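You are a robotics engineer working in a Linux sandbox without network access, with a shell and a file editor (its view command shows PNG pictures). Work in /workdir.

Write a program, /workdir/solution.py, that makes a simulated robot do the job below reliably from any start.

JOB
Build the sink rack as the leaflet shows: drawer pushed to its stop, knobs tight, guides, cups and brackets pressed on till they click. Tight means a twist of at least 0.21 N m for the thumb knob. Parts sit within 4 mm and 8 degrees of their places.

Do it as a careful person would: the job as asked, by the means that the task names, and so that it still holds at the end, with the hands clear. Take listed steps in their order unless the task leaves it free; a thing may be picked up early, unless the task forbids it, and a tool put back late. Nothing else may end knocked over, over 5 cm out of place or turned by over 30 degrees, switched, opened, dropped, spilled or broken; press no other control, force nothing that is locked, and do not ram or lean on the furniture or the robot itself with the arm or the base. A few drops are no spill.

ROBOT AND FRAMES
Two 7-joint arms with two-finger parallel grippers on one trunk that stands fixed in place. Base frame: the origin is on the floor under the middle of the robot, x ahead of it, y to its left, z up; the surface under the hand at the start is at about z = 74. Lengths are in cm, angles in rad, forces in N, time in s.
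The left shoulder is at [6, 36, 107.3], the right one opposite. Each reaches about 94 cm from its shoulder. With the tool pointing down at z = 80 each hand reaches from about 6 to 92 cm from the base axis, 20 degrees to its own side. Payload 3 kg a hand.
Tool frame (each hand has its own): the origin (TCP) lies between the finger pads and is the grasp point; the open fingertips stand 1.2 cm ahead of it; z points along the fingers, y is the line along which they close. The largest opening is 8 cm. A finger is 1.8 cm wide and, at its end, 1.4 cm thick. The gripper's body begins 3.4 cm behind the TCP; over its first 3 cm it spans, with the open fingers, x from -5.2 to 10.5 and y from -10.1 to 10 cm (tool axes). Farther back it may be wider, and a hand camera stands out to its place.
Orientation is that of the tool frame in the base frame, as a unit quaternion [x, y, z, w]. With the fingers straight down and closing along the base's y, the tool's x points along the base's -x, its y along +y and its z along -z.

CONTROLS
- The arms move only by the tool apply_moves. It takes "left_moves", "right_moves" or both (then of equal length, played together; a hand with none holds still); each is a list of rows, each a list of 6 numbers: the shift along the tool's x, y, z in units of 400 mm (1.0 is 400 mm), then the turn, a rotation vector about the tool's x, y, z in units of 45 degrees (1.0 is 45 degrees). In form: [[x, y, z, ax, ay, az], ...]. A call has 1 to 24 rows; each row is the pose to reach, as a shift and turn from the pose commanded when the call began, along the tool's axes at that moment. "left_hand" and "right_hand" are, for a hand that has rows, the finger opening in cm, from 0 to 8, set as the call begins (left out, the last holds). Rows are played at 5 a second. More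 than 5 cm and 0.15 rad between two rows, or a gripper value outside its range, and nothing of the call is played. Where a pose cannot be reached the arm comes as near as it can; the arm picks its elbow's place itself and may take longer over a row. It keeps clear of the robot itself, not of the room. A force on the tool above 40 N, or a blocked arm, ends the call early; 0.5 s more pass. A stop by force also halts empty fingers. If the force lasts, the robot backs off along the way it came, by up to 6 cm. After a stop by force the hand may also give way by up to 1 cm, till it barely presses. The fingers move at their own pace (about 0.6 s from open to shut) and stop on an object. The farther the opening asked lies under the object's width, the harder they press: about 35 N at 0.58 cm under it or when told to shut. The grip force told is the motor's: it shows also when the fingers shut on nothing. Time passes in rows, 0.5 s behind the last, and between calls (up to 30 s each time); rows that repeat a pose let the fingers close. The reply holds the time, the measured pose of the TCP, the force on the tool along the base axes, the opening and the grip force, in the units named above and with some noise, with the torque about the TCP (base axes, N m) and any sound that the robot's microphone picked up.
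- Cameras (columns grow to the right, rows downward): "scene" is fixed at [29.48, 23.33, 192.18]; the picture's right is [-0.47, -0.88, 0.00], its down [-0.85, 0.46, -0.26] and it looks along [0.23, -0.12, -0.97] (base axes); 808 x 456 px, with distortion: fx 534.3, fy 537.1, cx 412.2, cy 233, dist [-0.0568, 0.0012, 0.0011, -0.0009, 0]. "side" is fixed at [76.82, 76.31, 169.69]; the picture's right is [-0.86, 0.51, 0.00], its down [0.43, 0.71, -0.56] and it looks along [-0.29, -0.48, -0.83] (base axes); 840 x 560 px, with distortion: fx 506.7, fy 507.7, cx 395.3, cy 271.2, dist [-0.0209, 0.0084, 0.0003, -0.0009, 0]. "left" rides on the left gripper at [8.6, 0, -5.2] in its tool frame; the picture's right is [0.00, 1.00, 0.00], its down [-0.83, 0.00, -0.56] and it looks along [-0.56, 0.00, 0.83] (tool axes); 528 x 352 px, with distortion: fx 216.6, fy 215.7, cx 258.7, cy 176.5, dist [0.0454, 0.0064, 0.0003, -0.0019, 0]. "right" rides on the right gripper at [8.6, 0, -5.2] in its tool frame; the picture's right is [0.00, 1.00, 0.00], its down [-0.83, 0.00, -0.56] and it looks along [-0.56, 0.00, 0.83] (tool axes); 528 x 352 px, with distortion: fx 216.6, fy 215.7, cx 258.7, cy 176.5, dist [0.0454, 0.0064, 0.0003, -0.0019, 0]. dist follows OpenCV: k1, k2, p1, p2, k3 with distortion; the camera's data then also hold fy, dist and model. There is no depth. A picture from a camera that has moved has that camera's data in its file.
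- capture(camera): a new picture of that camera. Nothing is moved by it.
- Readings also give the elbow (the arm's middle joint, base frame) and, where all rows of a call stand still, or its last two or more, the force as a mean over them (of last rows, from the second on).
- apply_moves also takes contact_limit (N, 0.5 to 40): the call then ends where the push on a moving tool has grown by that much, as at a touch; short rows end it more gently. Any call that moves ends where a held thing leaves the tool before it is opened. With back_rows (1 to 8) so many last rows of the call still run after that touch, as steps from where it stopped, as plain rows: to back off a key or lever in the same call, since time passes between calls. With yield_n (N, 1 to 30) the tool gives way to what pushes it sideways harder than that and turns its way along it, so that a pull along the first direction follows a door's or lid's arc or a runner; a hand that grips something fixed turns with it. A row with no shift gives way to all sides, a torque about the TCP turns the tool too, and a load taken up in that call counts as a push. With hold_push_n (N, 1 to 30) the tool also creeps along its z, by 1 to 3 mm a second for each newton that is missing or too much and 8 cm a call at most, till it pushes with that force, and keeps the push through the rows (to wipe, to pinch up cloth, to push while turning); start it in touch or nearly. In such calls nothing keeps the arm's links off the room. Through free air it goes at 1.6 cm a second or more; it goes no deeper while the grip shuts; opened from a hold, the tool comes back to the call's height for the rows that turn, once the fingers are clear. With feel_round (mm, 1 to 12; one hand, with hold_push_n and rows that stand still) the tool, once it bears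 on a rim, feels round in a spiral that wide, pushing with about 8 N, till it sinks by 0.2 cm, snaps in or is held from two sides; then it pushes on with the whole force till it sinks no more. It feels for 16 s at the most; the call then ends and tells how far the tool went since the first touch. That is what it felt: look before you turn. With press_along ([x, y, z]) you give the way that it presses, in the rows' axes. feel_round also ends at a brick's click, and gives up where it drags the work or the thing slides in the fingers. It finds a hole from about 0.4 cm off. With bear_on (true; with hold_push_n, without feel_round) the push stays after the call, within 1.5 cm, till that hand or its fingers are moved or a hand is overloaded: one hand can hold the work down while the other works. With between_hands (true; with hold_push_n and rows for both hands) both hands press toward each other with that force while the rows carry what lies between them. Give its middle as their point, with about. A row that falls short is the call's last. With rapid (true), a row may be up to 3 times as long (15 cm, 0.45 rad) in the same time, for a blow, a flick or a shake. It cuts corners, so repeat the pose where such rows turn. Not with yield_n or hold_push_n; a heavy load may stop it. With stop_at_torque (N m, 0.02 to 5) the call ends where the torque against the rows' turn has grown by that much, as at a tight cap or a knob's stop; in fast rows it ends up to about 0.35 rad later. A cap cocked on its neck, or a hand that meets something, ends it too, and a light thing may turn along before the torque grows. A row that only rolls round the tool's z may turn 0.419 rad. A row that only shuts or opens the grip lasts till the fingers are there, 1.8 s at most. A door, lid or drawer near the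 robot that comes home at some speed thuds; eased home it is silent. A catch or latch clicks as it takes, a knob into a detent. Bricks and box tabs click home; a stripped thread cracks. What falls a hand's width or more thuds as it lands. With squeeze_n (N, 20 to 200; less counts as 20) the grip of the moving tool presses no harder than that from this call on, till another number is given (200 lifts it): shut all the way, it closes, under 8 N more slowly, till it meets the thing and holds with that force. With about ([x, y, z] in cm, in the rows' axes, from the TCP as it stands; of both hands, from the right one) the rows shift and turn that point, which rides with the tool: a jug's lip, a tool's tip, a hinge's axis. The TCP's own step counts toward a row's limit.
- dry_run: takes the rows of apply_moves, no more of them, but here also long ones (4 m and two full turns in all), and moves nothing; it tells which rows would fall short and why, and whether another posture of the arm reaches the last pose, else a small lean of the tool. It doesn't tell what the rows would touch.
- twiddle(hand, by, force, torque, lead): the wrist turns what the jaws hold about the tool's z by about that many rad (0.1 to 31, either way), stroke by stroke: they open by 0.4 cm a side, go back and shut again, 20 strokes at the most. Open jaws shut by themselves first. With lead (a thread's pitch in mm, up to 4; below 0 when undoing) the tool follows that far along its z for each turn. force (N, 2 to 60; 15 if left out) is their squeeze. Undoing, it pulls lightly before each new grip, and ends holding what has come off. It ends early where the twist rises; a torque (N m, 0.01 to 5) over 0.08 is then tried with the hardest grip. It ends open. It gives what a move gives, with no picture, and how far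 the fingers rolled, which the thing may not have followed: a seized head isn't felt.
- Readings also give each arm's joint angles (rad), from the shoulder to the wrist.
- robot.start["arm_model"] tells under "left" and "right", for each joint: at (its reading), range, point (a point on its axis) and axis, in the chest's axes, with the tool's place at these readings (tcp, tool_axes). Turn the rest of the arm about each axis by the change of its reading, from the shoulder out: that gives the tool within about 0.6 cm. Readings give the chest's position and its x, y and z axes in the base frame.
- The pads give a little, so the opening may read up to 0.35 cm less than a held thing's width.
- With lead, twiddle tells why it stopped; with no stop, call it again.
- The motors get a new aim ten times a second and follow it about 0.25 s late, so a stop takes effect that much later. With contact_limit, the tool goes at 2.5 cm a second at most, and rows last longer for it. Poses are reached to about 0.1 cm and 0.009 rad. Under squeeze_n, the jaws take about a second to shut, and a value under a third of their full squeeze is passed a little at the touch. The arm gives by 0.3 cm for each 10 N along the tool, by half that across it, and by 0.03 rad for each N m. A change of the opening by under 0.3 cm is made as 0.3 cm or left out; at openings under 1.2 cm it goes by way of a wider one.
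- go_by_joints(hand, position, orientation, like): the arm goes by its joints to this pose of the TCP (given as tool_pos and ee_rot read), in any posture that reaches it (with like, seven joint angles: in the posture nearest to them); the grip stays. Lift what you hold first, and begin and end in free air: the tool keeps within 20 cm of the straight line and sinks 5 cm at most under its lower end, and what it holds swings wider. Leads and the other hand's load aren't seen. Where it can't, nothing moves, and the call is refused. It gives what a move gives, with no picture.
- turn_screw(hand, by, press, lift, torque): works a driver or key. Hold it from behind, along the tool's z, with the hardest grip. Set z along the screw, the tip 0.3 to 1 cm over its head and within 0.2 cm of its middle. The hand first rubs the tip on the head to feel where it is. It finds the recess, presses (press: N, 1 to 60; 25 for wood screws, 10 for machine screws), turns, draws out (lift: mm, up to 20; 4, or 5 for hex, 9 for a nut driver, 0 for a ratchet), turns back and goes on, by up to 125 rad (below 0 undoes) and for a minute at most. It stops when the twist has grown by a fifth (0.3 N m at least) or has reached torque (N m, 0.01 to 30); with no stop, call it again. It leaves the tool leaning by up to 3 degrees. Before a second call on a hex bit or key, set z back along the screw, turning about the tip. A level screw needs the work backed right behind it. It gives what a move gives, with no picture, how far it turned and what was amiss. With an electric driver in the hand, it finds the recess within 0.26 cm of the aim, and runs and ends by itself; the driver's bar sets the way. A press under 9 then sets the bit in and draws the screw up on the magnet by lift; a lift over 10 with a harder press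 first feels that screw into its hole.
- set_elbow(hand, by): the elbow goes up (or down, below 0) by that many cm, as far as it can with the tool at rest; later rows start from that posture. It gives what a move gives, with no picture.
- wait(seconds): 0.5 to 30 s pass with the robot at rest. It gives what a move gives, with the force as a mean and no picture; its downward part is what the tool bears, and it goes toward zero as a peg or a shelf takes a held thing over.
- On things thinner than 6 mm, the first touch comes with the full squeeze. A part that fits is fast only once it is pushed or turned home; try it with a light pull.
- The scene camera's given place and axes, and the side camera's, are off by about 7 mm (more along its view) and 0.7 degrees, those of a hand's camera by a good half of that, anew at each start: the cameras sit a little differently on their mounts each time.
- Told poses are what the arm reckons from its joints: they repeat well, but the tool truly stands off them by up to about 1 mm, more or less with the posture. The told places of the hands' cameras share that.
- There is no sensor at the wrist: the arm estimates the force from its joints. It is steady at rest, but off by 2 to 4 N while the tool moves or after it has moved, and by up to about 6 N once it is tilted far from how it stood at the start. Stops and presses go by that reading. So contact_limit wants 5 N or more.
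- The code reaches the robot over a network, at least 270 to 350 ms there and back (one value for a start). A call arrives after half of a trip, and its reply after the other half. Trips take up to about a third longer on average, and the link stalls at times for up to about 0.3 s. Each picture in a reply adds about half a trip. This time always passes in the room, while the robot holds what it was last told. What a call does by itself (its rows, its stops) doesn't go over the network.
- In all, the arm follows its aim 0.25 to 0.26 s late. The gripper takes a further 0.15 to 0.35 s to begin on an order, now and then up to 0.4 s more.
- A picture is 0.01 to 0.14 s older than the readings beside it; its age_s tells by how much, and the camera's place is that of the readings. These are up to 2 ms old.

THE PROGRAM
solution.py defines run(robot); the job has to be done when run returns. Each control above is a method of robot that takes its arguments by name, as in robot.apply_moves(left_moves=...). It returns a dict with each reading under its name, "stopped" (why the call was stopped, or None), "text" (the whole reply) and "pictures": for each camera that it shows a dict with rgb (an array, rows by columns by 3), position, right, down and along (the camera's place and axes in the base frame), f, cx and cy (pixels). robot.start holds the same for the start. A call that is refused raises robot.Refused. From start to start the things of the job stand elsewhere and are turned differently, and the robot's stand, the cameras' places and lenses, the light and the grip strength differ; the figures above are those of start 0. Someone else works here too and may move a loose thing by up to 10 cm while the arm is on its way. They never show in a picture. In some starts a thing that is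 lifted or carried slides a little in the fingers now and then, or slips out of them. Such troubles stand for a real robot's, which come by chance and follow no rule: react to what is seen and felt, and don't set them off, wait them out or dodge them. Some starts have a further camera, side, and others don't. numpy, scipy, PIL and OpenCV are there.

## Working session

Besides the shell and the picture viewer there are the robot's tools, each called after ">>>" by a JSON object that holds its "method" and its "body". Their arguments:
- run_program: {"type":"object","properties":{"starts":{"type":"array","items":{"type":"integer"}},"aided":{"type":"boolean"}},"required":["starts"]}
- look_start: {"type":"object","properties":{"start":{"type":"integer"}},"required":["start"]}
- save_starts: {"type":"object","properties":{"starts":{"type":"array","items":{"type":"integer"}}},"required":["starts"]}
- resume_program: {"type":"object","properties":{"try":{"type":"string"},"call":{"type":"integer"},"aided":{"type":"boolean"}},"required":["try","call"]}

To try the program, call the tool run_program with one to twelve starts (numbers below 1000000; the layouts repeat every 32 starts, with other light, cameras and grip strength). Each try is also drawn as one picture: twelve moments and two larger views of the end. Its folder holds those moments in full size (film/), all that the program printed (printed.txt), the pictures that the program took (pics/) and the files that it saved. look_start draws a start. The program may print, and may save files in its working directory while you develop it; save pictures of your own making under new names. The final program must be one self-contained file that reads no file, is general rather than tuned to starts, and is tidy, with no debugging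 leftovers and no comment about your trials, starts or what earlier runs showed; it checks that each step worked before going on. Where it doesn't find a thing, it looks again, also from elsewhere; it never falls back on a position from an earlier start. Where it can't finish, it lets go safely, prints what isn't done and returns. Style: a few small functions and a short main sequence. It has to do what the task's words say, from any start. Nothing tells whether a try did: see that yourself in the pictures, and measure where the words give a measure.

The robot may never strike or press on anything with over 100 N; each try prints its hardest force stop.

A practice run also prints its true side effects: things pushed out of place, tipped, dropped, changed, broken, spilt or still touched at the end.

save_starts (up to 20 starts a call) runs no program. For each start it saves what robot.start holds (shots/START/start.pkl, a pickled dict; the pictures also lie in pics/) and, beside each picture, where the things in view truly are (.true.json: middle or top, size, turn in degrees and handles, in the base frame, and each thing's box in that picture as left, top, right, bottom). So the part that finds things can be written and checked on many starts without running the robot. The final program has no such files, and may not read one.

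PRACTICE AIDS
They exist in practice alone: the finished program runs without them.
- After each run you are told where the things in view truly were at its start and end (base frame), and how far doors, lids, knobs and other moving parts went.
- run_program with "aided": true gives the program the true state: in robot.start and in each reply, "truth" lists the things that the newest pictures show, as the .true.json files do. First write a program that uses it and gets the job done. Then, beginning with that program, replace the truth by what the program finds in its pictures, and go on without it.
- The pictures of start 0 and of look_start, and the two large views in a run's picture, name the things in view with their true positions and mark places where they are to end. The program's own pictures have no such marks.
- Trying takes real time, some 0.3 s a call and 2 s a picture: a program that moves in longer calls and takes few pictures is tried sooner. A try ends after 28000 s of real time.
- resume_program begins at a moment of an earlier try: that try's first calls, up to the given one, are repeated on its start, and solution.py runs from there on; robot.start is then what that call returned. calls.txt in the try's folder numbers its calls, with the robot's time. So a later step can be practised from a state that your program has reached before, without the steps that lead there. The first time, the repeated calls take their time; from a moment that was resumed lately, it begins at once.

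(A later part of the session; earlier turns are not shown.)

```bash
cd /workdir; cat src/g_hold.py
```

```text
# ------------------------------------------------------------------ choosing grips

HANDOVER = 3.0


def loosely(grip):
    """The grip as it is for letting go."""
    return replace(grip, play=max(0.3, (1.4 - grip.width) / 2), give=0.02)


def fitted_in(grip, pose, relief, points):
    """The grip, if need be narrower or shallower, so that the hand has room round a thing in that pose."""
    tool, best = pose @ grip.pose, replace(grip, cost=np.inf)
    for trial, extra in ((grip, 0), (replace(grip, play=min(grip.play, 0.4)), 1.2)):
        back = max(0, 0.1 - relief.headroom(carry(tool, hand_skin(trial.width, trial.opening)), relief.top)) / -tool[2, 2]
        room = back <= grip.give and outside(trial.boxes(), carry(inv(backed(tool, back + 0.25)), points))
        cost = grip.cost + extra + 4 * back + 4 * max(0, 0.7 - room) + 1 + tool[2, 2]
        if room > (0.12 if extra else 0.3) and cost < best.cost:
            best = replace(trial, pose=backed(grip.pose, back), cost=cost, give=grip.give - back)
        if room > 0.5 and back < 0.2:
            break
    return best


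def weigh_grips(arms, thing, grips, world):
    """Each grip as it suits the thing among those of the world, and its cost for each arm; endless where there is no way."""
    others = [other for other in world if other is not thing]
    relief = Relief(others, arms[0].shop.ground)
    points = np.vstack([carry(other.pose, other.kind.shape.points) for other in others])
    points = points[np.argsort(np.linalg.norm(points - thing.middle, axis=1))[:2500]]
    tools = thing.pose @ np.array([grip.pose for grip in grips])
    costs, upright = np.full((len(arms), len(grips)), np.inf), tools[:, 2, 2] < -0.6
    for arm, row in zip(arms, costs) if upright.any() else ():
        row[upright] = np.maximum(*(arm.costs(backed(tools[upright], way), relief)[0] for way in (0, 6)))
    grips = [fitted_in(grip, thing.pose, relief, points) if reached else grip for grip, reached in zip(grips, np.isfinite(costs).any(0))]
    return grips, costs + [grip.cost for grip in grips]


def grip_of(arm):
    return loosely(replace(arm.grip, pose=inv(arm.hold), cost=0))


def place_costs(arm, place):
    """What it costs to fit the load as it is held, for each of its like poses."""
    kind, grip = arm.load.kind, grip_of(arm)
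    grips = [replace(grip, pose=same @ grip.pose, cost=0 if grip.fits else np.inf) for same in kind.alike]
    return weigh_grips([arm], Thing(kind, place), grips, arm.shop.things)[1][0]


def pass_costs(kind, grip):
    """What it costs to pass the part from that grip to each grip of the other hand."""
    room = box_gaps(loosely(grip).boxes(), np.array([other.boxes() for other in kind.grips]),
                    inv(grip.pose) @ np.array([other.pose for other in kind.grips]))
    return np.where(room > 0.15, HANDOVER + 4 * np.maximum(0, 0.7 - room) + [other.cost for other in kind.grips], np.inf)


@functools.cache
def all_pass_costs(kind):
    rows = {family: pass_costs(kind, grip) for family, grip in {grip.family: grip for grip in kind.grips}.items()}
    return np.array([rows[grip.family] for grip in kind.grips])


def costs_to_go(shop, kind, place, world):
    """For each arm and each grip: the least cost of getting the part, so held, to its place."""
    fitting = [loosely(grip) for grip in kind.grips if grip.fits]
    costs, families = weigh_grips(shop.arms, Thing(kind, place), fitting, world)[1], np.array([grip.family for grip in fitting])
    direct = to_go = np.array([costs[:, families == grip.family].min(1, initial=np.inf) for grip in kind.grips]).T
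    for _ in range(3 * np.isinf(direct).any()):
        to_go = np.minimum(direct, (all_pass_costs(kind) + to_go[::-1, None]).min(2))
    return to_go


def best_pick(arms, thing, world, to_go=0):
    """The cost, arm and grip of the best way to take the thing."""
    grips, costs = weigh_grips(arms, thing, thing.kind.grips, world)
    side, k = np.unravel_index((costs + to_go + arms[0].shop.whims(costs)).argmin(), costs.shape)
    return (costs + to_go)[side, k], arms[side], grips[k]


# ------------------------------------------------------------------ holding

HELD = np.array([0.15, 0.06, 0.12, 0.025, 0.04, 0.02])
SLID = np.array([0.45, 0, 0.45, 0, 0.14, 0])


def tool_basis(tool, thing):
    """Turns steps along and about the tool's axes into steps of the thing about its middle."""
    basis = np.kron(np.eye(2), tool[:3, :3])
    basis[:3, 3:] = np.cross(tool[:3, :3].T, thing.middle - tool[:3, 3]).T
    return basis


def load_seen(arm, views):
    """The load as the views show it in the fingers."""
    kind, tool, others = arm.load.kind, arm.pose, arm.shop.things
    stayed = Thing(kind, tool @ arm.hold)
    basis, judge = tool_basis(tool, stayed), Judge(kind, stayed.middle, views, others)
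    slid = Thing(kind, judge.climb(stayed.pose, SLID, 50, basis)[1])
    merits = [np.sqrt(fit(thing, views, others, HELD, basis) * max(0, judge.score(thing.pose))) for thing in (stayed, slid)]
    has_slid = merits[1] > max(0.3, 1.15 * merits[0] + 0.02)
    DEBUG and print('  held', arm.side, len(views), round(arm.width, 2), np.round(merits, 2), *((twist(inv(tool) @ t.pose @ inv(arm.hold)) * [1, 1, 1, 57, 57, 57]).round(2) for t in (stayed, slid)[:1 + int(has_slid)]), 'SLID' * int(has_slid))
    return slid if has_slid else stayed


def strayed(thing, pose):
    """How far any point of the thing is from where it would be in that pose."""
    corners = thing.kind.shape.corners
    return np.linalg.norm(carry(thing.pose, corners) - carry(pose, corners), axis=1).max()


def see_load(arm, views):
    """Corrects by the views how the load sits in the fingers; returns by how much."""
    seen = load_seen(arm, views)
    change = strayed(seen, arm.pose @ arm.hold)
    arm.load.pose, arm.hold = seen.pose, inv(arm.pose) @ seen.pose
    return change


def creep(arm, goal, step=0.5, limit=12):
    """Moves gently to the goal; tells whether it got there without a touch."""
    stopped = arm.play(between(arm.pose, goal, step) + [goal], contact_limit=limit)['stopped']
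    DEBUG and stopped and print('  touch', np.round(gap(arm.pose, goal), 2), arm.reading('wrist_force'), stopped[-60:])
    return not stopped


def clasp(arm, thing, grip):
    """Moves in from in front of the grip and closes the fingers on the thing. A shallow grip goes as deep as it can."""
    goal = thing.pose @ grip.pose
    arm.slide(backed(goal, 2.8), 1.2, opening=grip.opening)
    if not (creep(arm, goal) if grip.give > 0.3 else creep(arm, backed(goal, 0.6)) and creep(arm, backed(goal, -0.25), 0.12, 7)):
        arm.slide(backed(arm.pose, 0.12))
    for _ in range(2):
        short = -(inv(goal) @ arm.pose)[2, 3]
        if short > min(grip.give, 0.3) + 0.2 or not arm.play([arm.pose] * 3, 0)['stopped']:
            break
    DEBUG and print('  clasp', arm.side, grip.width, arm.width, arm.reading('grasp_force'), arm.reading('wrist_force'), round(short, 2))
    if not -min(0.4, grip.width / 2) < arm.width - grip.width < 0.15 or arm.reading('grasp_force') < 20:
        arm.play([arm.pose] * 2, grip.opening)
        arm.slide(backed(goal, 6), 1)
        raise Trouble(f'the {arm.side} hand did not get hold of the {thing.kind.name}')
    arm.load, arm.grip, arm.hold = thing, grip, inv(backed(grip.pose, short))


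def let_go(arm):
    """Opens the fingers; the load stays where it is."""
    load, arm.load = arm.load, None
    load.pose = arm.pose @ arm.hold
    if not arm.other.load:
        arm.shop.things.append(load)
    arm.play([arm.pose] * 2, loosely(arm.grip).opening)


def press(arm, force, poses=(), rows=12, **options):
    """Pushes straight down with that force, and keeps the push through the poses."""
    reply = arm.play([arm.pose] * rows + list(poses), hold_push_n=force, press_along=(-arm.pose[2, :3]).tolist(), **options)
    DEBUG and print('  press', force, options, brief(reply))
    return reply


def come_before(arm, thing, grip, views):
    """Brings the open hand in front of the grip, and corrects the thing's pose by a last picture."""
    arm.travel(backed(thing.pose @ grip.pose, 6), WIDEST)
    view, before, others = capture(arm), thing.pose, arm.shop.without(thing)
    worth = merit(Thing(thing.kind, before), [view], others)
    DEBUG and print('  front', round(worth, 2))
    if worth < DOUBTFUL:
        raise Trouble(f'the {thing.kind.name} has moved')
    merit(thing, views + [view], others, thing.kind.slack(before) * (0.5, 0.5, 0.3, 0.1, 0.1, 0.5))
    DEBUG and print('  shift', np.round(gap(before, thing.pose), 2))


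def pick_up(shop, thing, views, to_go=0):
    """Lifts the thing that the views show; returns the arm that holds it."""
    cost, arm, grip = best_pick(shop.arms, thing, shop.things, to_go)
    DEBUG and print('pick', thing.kind.name, thing.middle.round(1), arm.side, grip.pose[:3, 3].round(1), grip.width, grip.play, round(cost, 1), round(grip.cost, 1), round(grip.give, 2), (thing.pose @ grip.pose)[:3, 2].round(2))
    if np.isinf(cost):
        raise Trouble(f'there is no way to take the {thing.kind.name}')
    come_before(arm, thing, grip, views)
    clasp(arm, thing, grip)
    shop.things.remove(thing)
    arm.slide(raised(arm.pose, 2.5), 0.6)
    arm.slide(raised(arm.pose, 3))
    DEBUG and load_seen(arm, [capture(arm)])
    return arm


# ------------------------------------------------------------------ moving things to where they can be taken

EASY, AWKWARD = 4.5, 6.0


def open_places(arm, world):
    """Poses in which the arm can lay its load on a flat, free part of the table, and their costs; the roomiest first."""
    shop, kind, count = arm.shop, arm.load.kind, 6000
    relief = Relief(world, shop.ground)
    ways = np.array([turn(Z, yaw) @ rest @ same for rest in kind.rests for same in kind.alike for yaw in range(0, 360, 15)])
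    upright = -(ways @ inv(arm.hold))[:, 2, 2]
    poses = ways[RANDOM.choice(np.flatnonzero(upright >= upright.max() - 0.05), count)]
    spots = RANDOM.uniform((30, -70), (85, 80), (count, 2))
    floors, corners = Relief.under(spots, relief.top), carry(poses, kind.shape.corners)
    poses[:, :3, 3] = np.c_[spots, floors - corners[..., 2].min(1)]
    points = carry(poses, kind.shape.points[::len(kind.shape.points) // 60])
    touching, cramped = (Relief.under(points, layer).max(1) > floors + 0.05 for layer in (relief.near, relief.wide))
    free = np.flatnonzero((floors < TABLE + 0.5) & ~touching & shop.on_table(points, 4.5).all(1))
    costs = 30 * cramped + Relief.under(spots, relief.crowding) + np.linalg.norm(spots - shop.base.middle[:2], axis=1) / 12
    free = free[np.argsort(costs[free])[:900]]
    costs = costs[free] + (arm.costs(poses[free] @ inv(arm.hold), relief)[0] if len(free) else 0)
    best = {tuple(spots[k] // 4): (cost, poses[k]) for cost, k in sorted(zip(costs, free), reverse=True) if cost < np.inf}
    return sorted(best.values(), key=lambda place: place[0])


def put_down(arm, later=(), to_go=0):
    """Lays the load where it is easily taken again, also among the things as they will stand later."""
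    shop, kind = arm.shop, arm.load.kind
    places = ((cost / 3 + min(50, best_pick(shop.arms, Thing(kind, pose), later or shop.things, to_go)[0]), pose)
              for cost, pose in open_places(arm, [*shop.things, *later])
              if np.isfinite(weigh_grips([arm], Thing(kind, raised(pose, 0.2)), [grip_of(arm)], shop.things)[1]).all())
    for _, pose in sorted(itertools.islice(places, 14), key=lambda place: place[0])[:3]:
        DEBUG and print('put down', kind.name, pose[:3, 3].round(1))
        tool = pose @ inv(arm.hold)
        arm.travel(raised(tool, 2.5))
        if not (creep(arm, raised(tool, 0.6)) and creep(arm, raised(tool, -0.7), 0.15, 6)):
            let_go(arm)
            return arm.withdraw(6)
    raise Trouble(f'there is no room to lay the {kind.name} down')


def pins(thing):
    """Grips that press with shut fingers on the top of the thing."""
    height = Relief.under(thing.middle[:2] + circle(0.9), Relief([thing], np.zeros(Relief.SIZE)).top).max()
    grips = [grip for yaw in range(0, 180, 30)
             for grip in pinch(np.r_[thing.middle[:2], height], -Z, turn(Z, yaw)[:3, 1], 0, leaning(20, 35), play=0, give=0.15)]
    return [replace(grip, pose=inv(thing.pose) @ grip.pose) for grip in grips]


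def free_ways(shop, thing, others):
    """Shifts by which the thing can slide without meeting anything, rolling or nearing the table's edge; the shortest first."""
    relief, points = Relief(others, shop.ground), carry(thing.pose, thing.kind.shape.points)
    axis = None if thing.kind.spin is None else thing.pose[:3, :3] @ thing.kind.spin

    def caught(way):
        return (Relief.under(points + way, relief.top) > points[:, 2] + 0.3).mean()

    def free(way):
        rolls = axis is not None and abs(axis[2]) < 0.8 and abs(np.cross(axis, way)[2]) > 1
        return not rolls and caught(way) <= caught(0) * (np.linalg.norm(way) < 2.5) and shop.on_table(points + way, 2.5).all()

    headings = [turn(Z, heading)[:3, 0] for heading in range(0, 360, 15)]
    for distance in range(1, 23):
        headings = [heading for heading in headings if free(distance * heading)]
        if distance in (2, 4, 6, 9, 13, 17, 22):
            yield from sorted((distance * heading for heading in headings), key=lambda way: Relief.under(thing.middle + way, relief.crowding))[:8]


def plan_drag(shop, thing, wanted):
    """The arm, the pin and the shift that draw the thing to the nearest place that is wanted, or None."""
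    others = [other for other in shop.without(thing) if not (thing.fitted and other.fitted)]
    grips, costs = weigh_grips(shop.arms, thing, pins(thing), shop.things)
    for way in free_ways(shop, thing, others) if np.isfinite(costs).any() else ():
        moved = [Thing(thing.kind, shift(way * part) @ thing.pose) for part in (0.35, 0.7, 1)]
        goal = laid_flat(moved[-1], others)[0]
        total = costs + (sum(weigh_grips(shop.arms, stage, grips, others)[1] for stage in moved) if wanted(goal) else np.inf)
        if np.isfinite(total).any():
            side, k = np.unravel_index((total + shop.whims(total)).argmin(), total.shape)
            return shop.arms[side], grips[k], way
    return None


def drag(thing, views, arm, pin, way):
    """Draws the thing along the table under the shut fingers."""
    DEBUG and print('drag', thing.kind.name, thing.middle.round(1), way.round(1), (thing.pose @ pin.pose)[:3, 2].round(2))
    come_before(arm, thing, pin, views)
    tool = thing.pose @ pin.pose
    arm.slide(backed(tool, 2.8), 1.2, opening=0)
    if creep(arm, raised(tool, 0.7)) and not creep(arm, raised(tool, -0.5), 0.15, 6):
        press(arm, 16 if thing.kind is BASE else 7, between(arm.pose, shift(way) @ arm.pose, 0.35), 3)
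        arm.shop.move(thing, shift(way) @ thing.pose)
    arm.withdraw(6)


def scrutinise(shop, thing):
    """Looks closely at the thing and corrects its pose and those of its neighbours; returns the views."""
    views = inspect(shop.handiest_arm(thing.middle), thing)
    if not views:
        shop.forget(thing)
        raise Trouble(f'the {thing.kind.name} is not where it was')
    for other in shop.without(thing):
        if np.linalg.norm(other.middle - thing.middle) < other.kind.shape.radius + thing.kind.shape.radius + 3 and not other.fitted:
            (settle if other.kind in COUNTS else refit)(other, views, shop.without(other))
    return views


def ease(shop, thing, *gone):
    """The cost of the easiest grip on the thing, once those others are gone."""
    return best_pick(shop.arms, thing, shop.without(thing, *gone))[0]


def way_out(shop, thing):
    """A drag that makes the thing easy to take, or at least possible, where it is not so now; else None."""
    cost = ease(shop, thing)
    drags = (plan_drag(shop, thing, lambda goal: ease(shop, goal, thing) < bar) for bar in (EASY, 2 * AWKWARD) if cost > bar + 1.5)
    return next(filter(None, drags), None)


def free_up(shop, thing):
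    """Looks at the thing and, if no grip on it is easy, drags it clear or takes a neighbour away. Returns views of it."""
    views = scrutinise(shop, thing)
    if plan := way_out(shop, thing):
        drag(thing, views, *plan)
        return scrutinise(shop, thing)
    for other in sorted(shop.without(thing), key=lambda other: other.kind.shape.radius) if np.isinf(ease(shop, thing)) else ():
        movable = other.kind in COUNTS and not other.fitted and (other.kind.shape.radius < 9 or shop.setbacks > 1)
        if movable and within(18, thing.middle)(other.middle) and max(ease(shop, thing, other), ease(shop, other)) < np.inf:
            put_down(pick_up(shop, other, scrutinise(shop, other)), finished(shop))
            return scrutinise(shop, thing)
    return views


def take(shop, things, to_go):
    """Takes the handiest of the things by a grip that leads to its place; returns the arm that holds it."""
    def effort(thing):
        cost = best_pick(shop.arms, thing, shop.things, to_go)[0]
        plan = np.isinf(cost) and way_out(shop, thing)
        freed = Thing(thing.kind, shift(plan[2]) @ thing.pose) if plan else thing
        return shop.whims(0) + (cost if cost < np.inf else 30 + min(20, ease(shop, freed, thing)))

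    for _ in range(3):
        thing = min(things, key=effort)
        views = free_up(shop, thing)
        cost, _, grip = best_pick(shop.arms, thing, shop.things, to_go)
        if np.isfinite(cost) and grip.cost < max(AWKWARD, ease(shop, thing) + 2):
            break
        put_down(pick_up(shop, thing, views), to_go=to_go)
    return pick_up(shop, thing, views, to_go)


# ------------------------------------------------------------------ passing from hand to hand

def meeting(giver, grip):
    """Poses of the two tools in which the other hand can take the load by that grip, or None."""
    shop, taker, count = giver.shop, giver.other, 9000
    tools = np.tile(SAME, (count, 1, 1))
    tools[:, :3, :3] = Rotation.random(count, random_state=RANDOM).as_matrix()
    tools[:, :3, 3] = RANDOM.uniform((42, -22, 84), (70, 28, 108), (count, 3))
    pairs = np.stack([tools, tools @ giver.hold @ grip.pose], axis=1)
    ahead = pairs[:, :, :3, 2]
    inward = ahead[..., 1] * -np.sign([giver.pivots[0, 1], taker.pivots[0, 1]])
    pairs = pairs[((inward > 0.1) & (ahead[..., 2] < 0.15) & (ahead[..., 0] > -0.5)).all(1) & shop.on_table(tools[:, :3, 3], 10)][:700]
    relief, spot = shop.relief(), pairs[:, 0, :3, 3]
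    costs = (spot[:, 2] - TABLE) / 20 + Relief.under(spot, relief.crowding) / 3
    for way in (0, 13):
        best = np.argsort(costs)[:700 if way == 0 else 60]
        pairs, costs, joints = pairs[best], costs[best], []
        for arm, goals in zip((giver, taker), backed(pairs, way).swapaxes(0, 1)):
            strain, postures = arm.costs(goals, relief)
            costs = costs + strain + np.linalg.norm(postures - arm.joints, axis=1) / 10
            costs[relief.headroom(carry(goals, arm.outline()[::3]), relief.wide) < 2] = np.inf
            joints.append(postures)
        costs[giver.arm_gaps(*joints) < 2] = np.inf
    DEBUG and print('  meeting', np.isfinite(costs).sum(), costs.min().round(1), pairs[costs.argmin(), 0, :3, 3].round(), pairs[costs.argmin(), :, :3, 2].round(2).tolist())
    return pairs[costs.argmin()] if np.isfinite(costs).any() else None


def hand_over(giver, grip, tools):
    """Passes the load to the other hand, which takes it by that grip."""
    taker, load = giver.other, giver.load
    try:
        taker.travel(backed(tools[1], 13), WIDEST, 2)
    except Blocked:
        giver.park()
        taker.travel(backed(tools[1], 13), WIDEST, 2)
    giver.travel(backed(tools[0], 13), None, 2)
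    if gap(taker.pose, backed(tools[1], 13))[0] > 1:
        taker.travel(backed(tools[1], 13), WIDEST, 2)
    giver.slide(tools[0])
    try:
        taker.slide(backed(tools[1], 6))
        see_load(giver, [capture(giver), capture(taker)])
        if not np.isfinite(pass_costs(load.kind, grip_of(giver))[load.kind.grips.index(grip)]):
            raise Trouble(f'the {load.kind.name} has slid in the fingers')
        clasp(taker, load, grip)
        let_go(giver)
        giver.withdraw(7)
        see_load(taker, [capture(taker), capture(giver)])
    finally:
        (giver if taker.load else taker).withdraw(9)


def fetch(shop, kind, place):
    """Gets a part of that kind into a hand that can fit it; returns that arm, and which of its like poses the part is to take."""
    in_the_way = [thing for thing in shop.loose(kind) if within(3.5, Thing(kind, place).middle)(thing.middle) and thing.middle[2] > place[2, 3] - 5]
    to_go = costs_to_go(shop, kind, place, shop.without(*in_the_way))
    if np.isinf(to_go).all():
        raise Trouble(f'no hand can reach the place of the {kind.name}')
    arm = shop.holder or take(shop, in_the_way or shop.loose(kind), to_go)
    for _ in range(6):
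        direct, onward = place_costs(arm, place), pass_costs(kind, grip_of(arm)) + to_go[shop.arms.index(arm.other)]
        DEBUG and print('  options', arm.side, direct.min().round(1), onward.min().round(1), onward.argmin())
        better = (kind.grips[k] for k in np.argsort(onward + shop.whims(onward))[:8] if onward[k] < direct.min())
        grip, tools = next(((grip, tools) for grip in better if (tools := meeting(arm, grip)) is not None), (None, None))
        if grip:
            hand_over(arm, grip, tools)
            arm = arm.other
        elif np.isfinite(direct).any():
            return arm, kind.alike[direct.argmin()]
        else:
            break
    put_down(arm, to_go=to_go)
    raise Trouble(f'that grip on the {kind.name} does not take it to its place')
```

```bash
cd /workdir; cat src/h_fit.py; cat dev/hooks.py dev/m_try.py dev/build.py dev/ed.py
```

```text
# ------------------------------------------------------------------ fitting the parts

@dataclass(eq=False)
class Step:
    """One part and its `place` on the base. It goes in by `depth`, comes down `aside` (along its y) from its place,
    and is pressed with `force`; `carrier` is what it sits on."""
    kind: Kind
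    carrier: Kind
    place: np.ndarray
    depth: float
    force: float
    aside: float = 0.0


PLATE, UPPER = (shift(0, RACK_MIDDLE, PLATE_TOP + height) for height in (0, POST_LENGTH))
STEPS = [Step(GUIDE, BASE, PLATE @ shift(u * GUIDE_SPAN, 0, 0), 0.8, 28) for u in SIDES]
STEPS += [Step(DRAWER, BASE, PLATE @ shift(0, 1.14, 0), 2.0, 4, -0.9)]
STEPS += [Step(POST, BASE, PLATE @ shift(u, v, 0), 2.6, 12) for u, v in STUDS]
STEPS += [Step(SHELF, BASE, UPPER, 1.7, 8)]
STEPS += [Step(KNOB, SHELF, UPPER @ shift(u, v, SHELF_FLOOR), 1.35, 6) for u, v in STUDS]
STEPS += [Step(BRACKET, SHELF, UPPER @ shift(u * BRACKET_SPAN, -SHELF_WALL, SHELF_TOP) @ turn(Z, 180), 1.3, 30, 0.5) for u in SIDES]
STEPS += [Step(CUP, SHELF, UPPER @ shift(u * CUP_SPAN, SHELF_WALL, SHELF_TOP), 1.3, 30, 0.7) for u in SIDES]
STEPS += [Step(ROD, SHELF, UPPER @ shift(0, -SHELF_WALL - 2.75, SHELF_TOP - 1.32), 1.5, 6)]
SMALL, CLICKING, TIGHT = (KNOB, BRACKET, CUP, ROD), (GUIDE, BRACKET, CUP), 0.35


def place_of(shop, step):
    return shop.base.pose @ step.place


def finished(shop):
    """The finished rack, and the things that will still lie round it once the shelf is on."""
    left = [thing for thing in shop.things if not thing.fitted and (thing.kind in SMALL or thing.kind not in COUNTS)]
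    return left + [shop.base] + [Thing(step.kind, place_of(shop, step), True) for step in STEPS]


def make_room(shop):
    """Sets aside the small parts that the rack would hem in."""
    for thing in [thing for kind in SMALL for thing in shop.loose(kind) if within(30, shop.base.middle)(thing.middle)]:
        later = [other for other in finished(shop) if other is not thing]
        if best_pick(shop.arms, thing, later)[0] > EASY:
            with allowing_trouble():
                put_down(pick_up(shop, thing, free_up(shop, thing)), later)
            if shop.holder:
                put_down(shop.holder)


def bring_within_reach(shop):
    """Draws the base nearer if a knob would be beyond the arms' reach."""
    def farthest(base):
        return max(map(shop.reach, carry(base.pose, [(u, v, 0) for u, v in STUDS])))

    for _ in range(3):
        plan = farthest(shop.base) > FULL_REACH + 0.5 and plan_drag(shop, shop.base, lambda goal: farthest(goal) < FULL_REACH)
        if plan:
            drag(shop.base, [], *plan)
            find_rack(shop.handiest_arm(shop.base.middle), BASE)


def find_rack(arm, carrier):
    """Looks for the rack round where it stood, by its base or its shelf."""
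    shop, part = arm.shop, arm.shop.all(carrier)[0]
    views = close_views(arm, part, 3, 3)
    poses = [shift(x, y, 0) @ part.pose @ turn(Z, yaw) for x in range(-10, 11, 2) for y in range(-10, 11, 2) for yaw in range(-24, 25, 8)]
    stayed = Thing(carrier, part.pose)
    found = [(1.1 * refit(stayed, views, shop.without(part)), stayed.pose)]
    worth, pose = best_of(found + [likeliest(carrier, poses, views, [thing for thing in shop.things if not thing.fitted])])
    DEBUG and print('find rack', round(found[0][0], 2), round(worth, 2), pose is None or np.round(gap(pose, part.pose), 2))
    if worth < SURE:
        raise Trouble('the rack is not to be seen where it stood')
    shop.move(part, pose)
    see_rack(shop, carrier, views)


def see_rack(shop, carrier, views):
    """Corrects the pose of the rack by what the views show of its base or its shelf. Tells whether they agree with it."""
    part = shop.all(carrier)[0]
    seen = Thing(carrier, part.pose)
    agreement = fit(seen, views, shop.without(part), np.array([0.3, 0.3, 0.08, 0.003, 0.003, 0.015]))
    DEBUG and print('  rack', round(agreement, 2), round(Judge(carrier, seen.middle, views, shop.without(part)).score(seen.pose), 2), (twist(inv(part.pose) @ seen.pose) * [1, 1, 1, 57, 57, 57]).round(2))
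    if agreement > 0.2:
        shop.move(part, seen.pose)
    return agreement > 0.24


def line_up(arm, step, same, closely):
    """Brings the load over its place, looking on the way; returns the tool's pose when the load is home.
    The other hand looks too if asked to, or if the load seems to have slid."""
    def tool(height, aside):
        return place_of(shop, step) @ shift(0, aside, height) @ same @ inv(arm.hold)

    def look_down():
        views.append(capture(arm))
        views[-1].hands.append(Thing(step.kind, arm.pose @ arm.hold))

    shop, views = arm.shop, []
    arm.travel(tool(step.depth + 4.5, step.aside))
    look_down()
    if not see_rack(shop, step.carrier, views):
        find_rack(arm, step.carrier)
        arm.travel(tool(step.depth + 4.5, step.aside))
        views.clear()
        look_down()
    load = views[0].hands.pop()
    if closely or strayed(load_seen(arm, views), load.pose) > 0.2:
        views += close_views(arm.other, load, 1 + (step.kind is SHELF), 1, slants=(40, 55, 68), had=views)
        change = see_load(arm, views)
        arm.other.park()
        if change > 0.4 and np.isinf(place_costs(arm, place_of(shop, step))).all():
            raise Trouble(f'the {step.kind.name} has slid in the fingers')
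        load = arm.load
    for view in views:
        view.hands.append(load)
    creep(arm, tool(step.depth + 1.0, step.aside), 0.7, 10)
    look_down()
    see_rack(shop, step.carrier, views)
    creep(arm, tool(step.depth + 0.3, min(0, step.aside)), 0.7, 10)
    DEBUG and capture(arm)
    return tool(0, min(0, step.aside))


def sink(arm, home):
    """Lowers the load till it bears; returns how high over its place it is then."""
    creep(arm, raised(home, -0.2), 0.2, 7)
    DEBUG and print('  height', (arm.pose - home)[:3, 3].round(2))
    return (arm.pose - home)[2, 3]


def between_ribs(arm, home, along):
    """Tries a hook at some places along the wall and leaves it where it sinks deepest."""
    def tried(offset):
        goal = shift(along * offset) @ home
        arm.play(between(arm.pose, raised(arm.pose, 0.35), 0.2) + [raised(goal, 0.75)] * 2)
        return sink(arm, goal) + 0.25 * abs(offset)

    heights, clicks = {0: (arm.pose - home)[2, 3]}, arm.shop.clicks
    for offset in (0.17, -0.17, 0.34, -0.34):
        if arm.shop.clicks == clicks and (len(heights) < 3 or heights[0] > min(heights.values()) - 1e-6 > heights[offset / 2] - 0.12):
            heights[offset] = tried(offset)
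    if arm.shop.clicks == clicks:
        tried(min(heights, key=heights.get))


def lower(arm, step, home):
    """Lowers the load, feels for the way in where it catches, and presses it home. Tells whether it went in."""
    def height():
        return (arm.pose - home)[2, 3]

    shop, clicks = arm.shop, arm.shop.clicks
    caught = 0.92 if step.kind is KNOB else step.depth - 0.35
    if sink(arm, home) > caught:
        press(arm, 10, rows=4, feel_round=4)
        home = raised(arm.pose, -height())
    if height() > caught or step.kind is KNOB:
        return height() < caught
    if step.kind in (BRACKET, CUP) and shop.clicks == clicks:
        between_ribs(arm, home, place_of(shop, step)[:3, 0])
    for force in (step.force / 2, step.force, step.force) if step.kind in CLICKING else (step.force,):
        if shop.clicks == clicks:
            press(arm, force)
    DEBUG and print('  height', (arm.pose - home)[:3, 3].round(2))
    return shop.clicks > clicks if step.kind in CLICKING else height() < 0.3


def seat(arm, step, same):
    """Puts the load into its place; the drawer is pushed to its stop."""
    for attempt in range(3):
        if lower(arm, step, line_up(arm, step, same, attempt > 0 or step.kind is SHELF)):
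            break
        DEBUG and capture(arm)
        arm.slide(raised(arm.pose, step.depth + 1), 0.5)
    else:
        put_down(arm)
        raise Trouble(f'the {step.kind.name} does not go into its place')
    if step.kind is DRAWER:
        creep(arm, shift(place_of(arm.shop, step)[:3, 1] * (0.2 - step.aside)) @ raised(arm.pose, 0.03), 0.2, 8)
    DEBUG and capture(arm)


def tighten(arm, step):
    """Screws down the knob that the hand has set on its stud, till it is tight."""
    shop, knob = arm.shop, arm.load
    knob.pose, arm.load = arm.pose @ arm.hold, None
    shop.things.append(knob)
    for angle in (3.1, 10, 12, 12, 12, 12):
        reply = shop.call('twiddle', hand=arm.side, by=angle, force=20, torque=TIGHT, lead=0.3)
        DEBUG and print('  twiddle', brief(reply), arm.reading('ft_torque'), arm.reading('wrist_force'), arm.width, arm.joints[6])
        views, place = [capture(arm)], place_of(shop, step)
        worth = merit(knob, views, shop.without(knob), np.array([0.1, 0.1, 0.3, 0.01, 0.01, 0]))
        DEBUG and print('  knob', round(worth, 2), carry(inv(place), knob.pose[:3, 3]).round(2), carry(inv(place), arm.pose[:3, 3]).round(2))
        if reply['stopped']:
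            break
        arm.slide(frame(carry(place, (0, 0, 2.7 + FINGERTIP)), -Z, arm.pose[:3, 1]), 0.4)
    return 'torque asked for' in (reply['stopped'] or '')


def sits_right(arm, step, thing, same):
    """Whether the pictures show the part in its place; corrects its pose."""
    shop, views = arm.shop, [capture(arm)]
    for count in (1, 2):
        views += close_views(arm, thing, count, had=views)
        see_rack(shop, step.carrier, views)
        home = Thing(step.kind, place_of(shop, step) @ same)
        thing.pose = home.pose
        worth = merit(thing, views, shop.without(thing))
        distance, angle = np.linalg.norm(thing.middle - home.middle), step.kind.angle(thing.pose, home.pose)
        DEBUG and print('check', step.kind.name, round(worth, 2), shop.clicks, (twist(inv(home.pose) @ thing.pose) * [1, 1, 1, 57, 57, 57]).round(2), round(distance, 2), round(angle, 1))
        if worth > DOUBTFUL and distance < 0.35 and angle < 7:
            return True
    return False


def mount(shop, step):
    """Fetches the part of that step and fits it. A part is in when it has clicked, is tight or is seen in its place."""
    if shop.missing(step.kind) and not shop.loose(step.kind) and not shop.holder:
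        look_again(shop, step.kind)
    if not shop.loose(step.kind) and not shop.holder:
        raise Trouble(f'a {step.kind.name} is nowhere to be seen')
    arm, same = fetch(shop, step.kind, place_of(shop, step))
    thing = arm.load
    seat(arm, step, same)
    if step.kind is KNOB:
        done = tighten(arm, step)
    else:
        let_go(arm)
        done = step.kind in CLICKING
    with allowing_trouble():
        arm.withdraw(6)
    DEBUG and done and sits_right(arm, step, thing, same)
    if not (done or step.kind is not KNOB and sits_right(arm, step, thing, same)):
        raise Trouble(f'the {step.kind.name} does not sit right')
    thing.pose, thing.fitted = place_of(shop, step) @ same, True


# ------------------------------------------------------------------ the job

@contextlib.contextmanager
def allowing_trouble():
    try:
        yield
    except Trouble as trouble:
        print(trouble)


def persist(shop, step):
    """Does the step, trying again where something goes wrong. Tells whether it is done."""
    for shop.setbacks in range(6):
        with allowing_trouble():
            if shop.holder and shop.holder.load.kind is not step.kind:
                put_down(shop.holder, finished(shop))
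            if step.carrier is BASE and not shop.holder:
                make_room(shop)
            if step.kind in (GUIDE, DRAWER) and not shop.holder:
                bring_within_reach(shop)
            mount(shop, step)
            return True
    return False


def stand_clear(shop):
    """Lays down what is still held and takes both hands away from the rack."""
    if shop.holder:
        with allowing_trouble():
            put_down(shop.holder)
    for arm in shop.arms:
        with allowing_trouble():
            arm.park()


def run(robot):
    shop, steps = Shop(robot), list(STEPS)
    with allowing_trouble():
        take_stock(shop)
        while steps and persist(shop, steps[0]):
            steps.pop(0)
    stand_clear(shop)
    print('Not fitted: ' + ', '.join(step.kind.name for step in steps) if steps else 'The rack is built.')
import os,pickle,time,builtins,traceback
START=int(os.getcwd().split('start')[-1]) if 'start' in os.getcwd() else -1
_log=open('log.txt','w'); _states=[]; _shop=[]
DEBUG=1
KINDS={k:v for k,v in list(globals().items()) if isinstance(v,Kind)}; KNAME={v:k for k,v in KINDS.items()}
def print(*a):
    t=_shop[0].readings['clock'] if _shop else 0
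    builtins.print('%4.0f'%t,*a,file=_log,flush=True)
def say(*a): print(*a); builtins.print(*a)
def state_of(shop):
    pack=lambda t:(KNAME[t.kind],t.pose.copy(),t.fitted)
    return dict(clock=shop.readings['clock'],calls=shop.ncalls,things=[pack(t) for t in shop.things],
      arms={a.side:dict(pose=a.pose,width=a.width,fix=a.camera_fix,hold=a.hold,load=a.load and pack(a.load),joints=a.joints) for a in shop.arms})
_init,_call,_capture=Shop.__init__,Shop.call,capture
def _i(self,robot): _init(self,robot); self.ncalls=0; _shop[:]=[self]
def _c(self,name,**kw):
    self.ncalls+=1; r=_call(self,name,**kw)
    for l in r.get('text','').split('\n'):
        if 'heard' in l: print('SOUND',l[:100])
    if r.get('stopped') and ('contact_limit' not in kw or 'left the' in r['stopped']): print('STOP',self.ncalls,r['stopped'][:150])
    return r
Shop.__init__,Shop.call=_i,_c
def capture(arm):
    v=_capture(arm); s=state_of(arm.shop); s['side']=arm.side; _states.append(s); v.number=arm.shop.ncalls
    with open('states.pkl','ab') as f: pickle.dump(s,f)
    return v
def snapshot(shop,name='end'):
    s=state_of(shop); s.update(table=None if shop.table is None else shop.table.astype(np.float16),ground=shop.ground.astype(np.float16)); pickle.dump(s,open(name+'.pkl','wb'))
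def checkpoint(shop,name):
    if not any(a.load for a in shop.arms) or 1:
        shop.call('wait',seconds=0.5)
    d=dict(state_of(shop),table=None if shop.table is None else shop.table.astype(np.float16),ground=shop.ground.astype(np.float16),fitted=[t.fitted for t in shop.things],
           start={k:v for k,v in shop.first.items() if k!='pictures'},grips={a.side:a.load and vars(a.grip) for a in shop.arms},
           extra={k:getattr(shop,k) for k in getattr(shop,'KEEP',())})
    pickle.dump(d,open('cp_%s.pkl'%name,'wb')); print('CHECKPOINT',name,shop.ncalls)
def restore(robot):
    import json
    if 'arm_model' in robot.start and robot.start['clock']<1: shop=Shop(robot); shop.first=robot.start; return shop,None
    import glob
    cps=[(f,pickle.load(open(f,'rb'))) for f in glob.glob('/workdir/runs/*_start%d/cp_*.pkl'%START)]
    f,d=min(cps,key=lambda c:abs(c[1]['clock']-robot.start['clock'])+np.abs(c[1]['arms']['left']['joints']-robot.start['left_joint angles']).sum()*20+np.abs(c[1]['arms']['right']['joints']-robot.start['right_joint angles']).sum()*20)
    class R: start=d['start']
    shop=Shop(R); shop.robot=robot; shop.first=d['start']; shop.readings.update(robot.start); shop.ncalls=d['calls']
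    mk=lambda p:Thing(KINDS[p[0]],p[1])
    shop.things=[mk(p) for p in d['things']]
    for t,k in zip(shop.things,d['fitted']): t.fitted=k
    for a in shop.arms:
        s=d['arms'][a.side]; a.camera_fix,a.hold=s['fix'],s['hold']
        if s['load']: a.load=mk(s['load']); a.grip=Grip(**d['grips'][a.side])
    shop.table,shop.ground,shop.known=d['table'] if d['table'].dtype!=np.uint8 else d['table']*20.-10,d['ground'].astype(np.float32),True
    shop.__dict__.update(d.get('extra',{}))
    say('resumed',f,d['clock'],robot.start['clock']); return shop,f.split('cp_')[-1][:-4]

def brief(reply):
    return ' | '.join(l for l in reply['text'].split('\n') if not l.startswith(('left_','right_','chest','clock')) and 'joints allow' not in l).replace('; the commanded pose is now the measured one','')

def borrow(robot):
    """the map of an earlier try of this start, to skip the stock taking"""
    import glob
    f=sorted(glob.glob('/workdir/runs/*_start%d/cp_0.pkl'%START))
    f=[x for x in f if os.path.dirname(x)!=os.getcwd()][-1]; d=pickle.load(open(f,'rb')); shop=Shop(robot); shop.first=robot.start
    shop.things=[Thing(KINDS[p[0]],p[1],p[2]) for p in d['things']]
    for a in shop.arms: a.camera_fix=d['arms'][a.side]['fix']
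    shop.table,shop.ground,shop.known=d['table'] if d['table'].dtype!=np.uint8 else d['table']*20.-10,d['ground'].astype(np.float32),True
    return shop
def run(robot):
    import resource
    shop,name=restore(robot); t=time.process_time(); failed=[]
    try:
        if name is None: take_stock(shop); name='0'
        for k in range(int(name),17):
            checkpoint(shop,k)
            try: ok=persist(shop,STEPS[k])
            except Exception: ok=False; say(traceback.format_exc()[-700:])
            if not ok:
                failed.append(k)
                if k<8 or len(failed)>1: break
            if shop.readings['clock']>LIMIT: failed.append('time'); break
        checkpoint(shop,k+1)
        stand_clear(shop)
    except Exception: say(traceback.format_exc())
    snapshot(shop); say('failed',failed,'cpu',round(time.process_time()-t),'MB',resource.getrusage(0).ru_maxrss//1000)
LIMIT=3600
import glob,sys
parts=[open(f).read() for f in sorted(glob.glob('/workdir/src/[a-z]_*.py'))]
for f in sys.argv[1:]: parts.append('\n\n'+open(f).read())
open('/workdir/solution.py','w').write(''.join(parts))
compile(''.join(parts),'s','exec'); print(''.join(parts).count('\n'),'lines')
def sub(f,a,b,n=1):
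    f='/workdir/src/'+f if '/' not in f else f
    s=open(f).read(); assert a in s,(f,a); open(f,'w').write(s.replace(a,b,n))
def cut(f,a,b,new):
    """replace from marker a up to (not including) marker b"""
    f='/workdir/src/'+f if '/' not in f else f
    s=open(f).read(); i=s.index(a); j=s.index(b,i+1) if b else len(s); open(f,'w').write(s[:i]+new+s[j:])
```

```bash
cd /workdir; ls runs | tail -16; cat dev/lg.py; python dev/lg.py 021 24 330 1500 150 | grep -v "inspect\|meeting" | head -150
```

```text
019_start3
019_start5
020_start18
021_start0
021_start10
021_start13
021_start16
021_start2
021_start21
021_start24
021_start25
021_start26
021_start28
021_start30
021_start31
022_start28
import sys,glob,re
run,start=sys.argv[1:3]; t0=float(sys.argv[3]) if len(sys.argv)>3 else 0; t1=float(sys.argv[4]) if len(sys.argv)>4 else 1e9; w=int(sys.argv[5]) if len(sys.argv)>5 else 170
on=False
for l in open('/workdir/runs/%03d_start%s/log.txt'%(int(run),start)):
    m=re.match(r'\s*(\d+) ',l)
    if m: on=t0<=float(m.group(1))<=t1
    if on: print(re.sub(r' +',' ',l.rstrip())[:w])
 344 touch [0.67 0.16] [-1.7 0. 1. ] ose now lies on the row's line, as far along as the tool got
 364 pick cup [44.4 0.2 76.4] left [ 0. 3.6 -4.3] 5.6 0.7 0.0 0.0 1.2 [-0.16 0.02 -0.99]
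 369 front 0.77
 369 shift [0.02 0.43]
 376 clasp left 5.6 5.54 38.1 [-1. 1.2 2.4] -0.04
 379 held left 1 5.54 [0.47 0.45] [-0.11 -0.02 0.05 0.04 0.45 0.22]
 379 put down cup [72.8 65.8 74.7]
 390 touch [0.71 0.24] [-1.4 0.8 1. ] ose now lies on the row's line, as far along as the tool got
 403 pick guide [ 66.1 -38.6 74.5] right [-0.9 -1.1 1. ] 2 0.7 6.2 0.0 0.5 [-0. 0. -1.]
 412 front 1.21
 412 shift [0.01 0.12]
 418 clasp right 2 1.92 38.0 [ 0.3 0.5 -0.6] -0.03
 421 held right 1 1.92 [0.75 0.66] [-0.05 -0. 0.03 -0.12 -0.07 -0.1 ]
 421 options right inf 6.2 90
 436 held right 2 1.92 [0.49 0.49] [-0.06 -0.01 0.06 -0.33 0.15 -0.07]
 443 clasp left 1 0.93 37.3 [-1.4 1. 2.7] -0.0
 448 held left 2 0.93 [0.59 0.6 ] [-0.02 -0. 0.1 0.15 0.08 0.3 ]
 452 options left inf 3.2 1
 469 held left 2 0.93 [0.48 0.37] [ 0.03 -0. -0.01 0.66 -0.61 0.04]
 476 clasp right 1 0.93 37.7 [ 2.2 -0.1 1.1] -0.0
 480 held right 2 0.93 [0.34 0.29] [ 0.01 0.01 0.04 -0.2 0.16 -0.3 ]
 484 options right 0.2 6.2 90
 492 rack 0.53 0.62 [ 0.05 0.09 0.08 -0.03 -0.04 0.18]
 492 held right 1 0.93 [0.63 0.37] [-0.01 -0.02 0.03 0.03 0.43 0.22]
 496 rack 0.54 0.62 [ 0.02 0. -0. 0.03 0.01 -0.06]
 501 height [ 0.02 -0. 0.08]
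 504 SOUND heard: snap
 504 press 14.0 {} heard: snap
 504 height [ 0.01 -0. -0.04]
 514 rack 0.5 0.57 [ 0. 0.09 0.01 0.02 -0.04 -0.03]
 514 check guide 1.0 1 [ 0.04 -0.01 -0.14 -0.06 -1. 0.04] 0.14 1.0
 516 CHECKPOINT 1 213
 525 pick guide [ 44. -40. 74.6] right [-1.1 1.1 1. ] 2 0.7 6.7 0.6 0.44 [-0.24 -0.12 -0.96]
 532 front 1.16
 532 shift [0.03 0.25]
 539 clasp right 2 1.89 38.0 [ 2.1 0.5 -0.5] -0.0
 542 held right 1 1.89 [0.5 0.47] [-0.04 -0. -0. 0.23 -0.48 -0.19]
 542 options right inf 6.0 91
 555 held right 2 1.89 [0.4 0.41] [-0.08 -0.01 0.15 1.37 0.25 -0.21]
 562 clasp left 1 0.93 38.3 [-2.5 0.5 2.5] 0.05
 566 held left 2 0.93 [0.64 0.64] [ 0.05 -0.01 0.08 0.03 0.06 -0.32]
 570 options left inf 3.0 0
 580 held left 2 0.93 [0.43 0.31] [ 0.02 0.02 -0.01 1.24 0.49 0.75]
 587 clasp right 1 0.93 38.3 [0.9 0.2 1.9] -0.04
 591 held right 2 0.93 [0.4 0.17] [-0.06 0. -0.03 -0.03 -2.19 -0.22]
 596 options right 0.0 6.0 91
 599 rack 0.36 0.69 [ 0. -0.14 -0. 0.03 0.02 -0.01]
 599 held right 1 0.93 [0.62 0.61] [-0.02 -0.01 0.02 0.11 0.33 0.03]
 602 rack 0.44 0.67 [ 0.03 0.03 -0.02 -0.03 0.03 -0.02]
 607 touch [0.32 0.41] [ 0.4 -0.5 2.2] ose now lies on the row's line, as far along as the tool got
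 607 height [0.09 0.04 0.1 ]
 610 press 14.0 {}
 613 SOUND heard: snap
 613 press 28 {} heard: snap
 613 height [ 0.06 0.07 -0.04]
 624 rack 0.47 0.51 [ 0.01 -0.01 -0.02 -0. -0.03 -0.12]
 624 check guide 0.88 2 [ 0.03 -0.01 -0.09 0.2 -1.31 0.26] 0.1 1.4
 626 CHECKPOINT 2 274
 658 pick drawer [ 62.7 -14.1 77.4] right [0. 6.4 5.1] 0.25 1.0 0.0 0.0 0.45 [-0. -0. -1.]
 668 front 0.45
 668 shift [0.02 0.02]
 675 clasp right 0.25 0.29 37.9 [-0.8 0.4 0.5] 0.02
 678 held right 1 0.29 [0.32 0.22] [-0.06 -0.03 0.06 -0.24 -0.33 -0.38]
 678 options right 0.0 inf 0
 686 rack 0.56 0.01 [-0.03 0.08 -0.01 -0.01 0.02 -0.03]
 686 held right 1 0.29 [0.3 0.21] [-0. -0.02 -0.05 -0.5 -1.52 -0.42]
 690 held right 2 0.29 [0.3 0.31] [ 0.15 0.01 0.14 -0.12 0.13 -0.46]
 697 rack 0.34 0.02 [-0.01 -0.03 -0. -0.03 -0.03 0.18]
 702 SOUND heard: pop
 702 touch [1.71 0.32] [ 0.5 1.1 -0.1] ose now lies on the row's line, as far along as the tool got
 702 height [ 0.06 -0.03 1.51]
 705 SOUND heard: snap
 705 press 4 {} heard: snap
 705 height [ 0.05 -0.04 0.56]
 709 rack 0.3 0.01 [ 0.06 -0.17 -0.02 0.02 0.01 0.76]
 713 held right 2 0.29 [0.31 0.3 ] [-0.08 -0.04 0.03 -0.18 -0.21 0. ]
 720 rack 0.28 0.02 [-0.15 0.18 0.03 -0.07 -0.03 -0.56]
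 726 SOUND heard: pop
 726 height [ 0.03 0. -0.12]
 729 press 4 {}
 729 height [-0.01 -0.04 -0.19]
 741 rack 0.5 0.02 [-0.01 0.15 0.03 0.04 0.08 -0.04]
 741 check drawer 0.69 3 [-0.18 -0.05 -0.03 0.04 -0.05 0.22] 0.19 0.2
 743 CHECKPOINT 3 332
 751 pick post [50.3 52.6 81.4] left [ 0. 0. 11.9] 1.6 0.7 0.0 0.0 0.45 [ 0. -0. -1.]
 754 front 0.89
 754 shift [0.02 0.08]
 761 clasp left 1.6 1.54 38.3 [-1.4 2.2 0.7] 0.05
 764 held left 1 1.54 [0.26 0.13] [-0.03 -0. -0. -0.3 0.29 0.04]
 764 options left 0.0 6.3 20
 776 rack 0.51 0.07 [-0.12 -0.17 -0. -0. -0.01 0.02]
 776 held left 1 1.54 [0.49 0.5 ] [-0.05 -0. 0.03 -0.11 1.06 0.05]
 780 rack 0.35 0.06 [-0. -0. -0.03 -0.02 -0.02 -0.13]
 787 touch [0.22 0.27] [-0.3 0.7 1.5] ose now lies on the row's line, as far along as the tool got
 787 height [ 0.05 -0. 0.02]
 790 press 12 {}
 790 height [ 0.13 -0.01 0.03]
 800 rack 0.46 0.06 [ 0.02 0.05 -0.04 0. -0.05 0.02]
 800 check post 1.0 3 [-0.01 0.03 0.07 -0.04 -0.29 -0.65] 0.09 0.7
 802 CHECKPOINT 4 362
 809 pick post [50.3 46.2 81.4] left [ 0. 0. 11.9] 1.6 0.7 0.0 0.0 0.45 [ 0. -0. -1.]
 814 front 0.95
 814 shift [0.03 0.16]
 821 clasp left 1.6 1.54 37.9 [-0.2 1.9 1.2] -0.04
 824 held left 1 1.54 [0.21 0.13] [-0.06 0. 0.01 0.06 1.22 0. ]
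 824 options left 0.0 6.3 20
 829 rack 0.47 0.01 [-0.02 -0.05 -0.02 -0. 0.03 -0.19]
 829 held left 1 1.54 [0.54 0.42] [-0.06 -0.01 0.03 0.01 0.55 0.06]
 832 rack 0.47 0.01 [-0. 0.01 -0.01 -0. 0.03 -0.01]
 839 height [0.05 0.02 0.02]
 842 press 12 {}
 842 height [ 0.05 -0.01 0.01]
 856 rack 0.46 0.02 [-0.05 -0. -0.04 0.01 0.04 0.11]
 856 check post 0.89 3 [ 0.06 0.08 -0.02 0.39 -0.07 0.55] 0.06 0.7
 858 CHECKPOINT 5 391
 872 pick post [50.3 39.8 81.4] left [ 0. 0. 11.9] 1.6 0.7 0.0 0.0 0.45 [-0. 0. -1.]
 876 front 0.91
 876 shift [0.02 0.19]
 883 clasp left 1.6 1.54 38.4 [-0.4 2.2 -0.1] -0.05
 886 held left 1 1.54 [0.21 0.14] [-0.04 0.02 0.03 -0.25 1.1 -0.04]
 886 options left 0.0 6.3 20
 891 rack 0.47 0.08 [ 0.09 0.07 -0.01 0.03 0.02 -0.01]
 891 held left 1 1.54 [0.37 0.1 ] [-0.02 -0. 0. -0.44 0.7 0.04]
 894 rack 0.48 0.1 [-0.01 -0.01 0.01 0.06 0.01 0.01]
 901 touch [0.38 0.36] [-3. 0.9 1.6] ose now lies on the row's line, as far along as the tool got
 901 height [0.02 0.01 0.18]
 905 press 12 {}
 905 height [ 0.08 -0.04 0.17]
 914 rack 0.47 0.08 [-0.03 -0.02 -0.01 0.03 0.03 -0.05]
 914 check post 1.02 3 [-0.03 -0.02 0.08 0.24 -0.26 0.06] 0.11 0.4
 916 CHECKPOINT 6 422
 923 pick post [50.3 33.4 81.4] left [ 0. 0. 11.9] 1.6 0.7 0.0 0.0 0.45 [ 0. 0. -1.]
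 930 front 0.82
 930 shift [0.01 0.18]
 936 clasp left 1.6 1.54 37.8 [-0.2 1.2 1.2] -0.07
 939 held left 1 1.54 [0.5 0.44] [-0.02 0.01 0.01 -0.05 0.76 -0.05]
 939 options left 0.0 6.3 20
 944 rack 0.4 0.04 [-0.02 0.01 0.02 0.03 0.04 0.16]
 944 held left 1 1.54 [0.27 0.13] [-0.04 -0.01 0.02 -0.16 -0.51 0. ]
 948 rack 0.46 0.03 [-0.02 0. 0.02 0.07 0.06 0.01]
 954 touch [0.33 0.31] [-2.7 0.8 1.6] ose now lies on the row's line, as far along as the tool got
 954 height [-0.08 -0.04 0.12]
 958 press 12 {}
 958 height [ 0.02 -0.08 0.1 ]
 967 rack 0.47 0.01 [-0.07 -0. 0.02 0.01 -0. -0.08]
 967 check post 0.91 3 [ 0.04 0.04 0.09 -0.14 -0.18 -0.39] 0.11 0.5
 969 CHECKPOINT 7 450
 978 pick shelf [62.3 43. 76. ] left [ 0. -7.1 2. ] 0.39 0.9 0.1 0.0 0.45 [ 0. 0. -1.]
 983 front 1.21
 983 shift [0.02 0.03]
```

```bash
cd /workdir; ls runs/021_start24 | head -40; cat dev/sh.py; cat dev/lib.py dev/rs.py
```

```text
calls.txt
cp_0.pkl
cp_1.pkl
cp_10.pkl
cp_11.pkl
cp_12.pkl
cp_13.pkl
cp_14.pkl
cp_15.pkl
cp_16.pkl
cp_17.pkl
cp_2.pkl
cp_3.pkl
cp_4.pkl
cp_5.pkl
cp_6.pkl
cp_7.pkl
cp_8.pkl
cp_9.pkl
end.pkl
film
film.png
log.txt
pics
printed.txt
solution.py
states.pkl
from off import *
import sys
a=sys.argv[1:]; show(int(a[0]),int(a[1]),float(a[2]),float(a[3]),int(a[4]) if len(a)>4 else 3,float(a[5]) if len(a)>5 else 1.0,model=len(a)<7)
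"""loads the src modules into one namespace"""
import glob as _g
for _f in sorted(_g.glob('/workdir/src/[a-z]_*.py')): exec(compile(open(_f).read(),_f,'exec'),globals())
np.set_printoptions(precision=2,suppress=True,linewidth=200)
"""a Shop as it was at a picture of a run"""
from plan import *
def shop_at(run,start,t):
    r=Run(run,start); i=max(k for k,c in enumerate(r.clocks) if c<=t+0.6); st=r.states[i]
    shop=shop_of(r.dir+'/cp_0.pkl'); shop.things=r.things(i)
    for a in shop.arms:
        d=st['arms'][a.side]; R=shop.readings
        R[a.side+'_tool_pos'],R[a.side+'_ee_rot'],R[a.side+'_joint angles'],R[a.side+'_width']=d['pose'][:3,3],Rotation.from_matrix(d['pose'][:3,:3]).as_quat(),d['joints'],d['width']
        a.hold,a.camera_fix,a.load=d['hold'],d['fix'],d['load'] and r.thing(d['load'])
        if a.load: a.grip=min(a.load.kind.grips,key=lambda g:np.abs(g.pose-inv(a.hold)).sum())
    return shop,r
```

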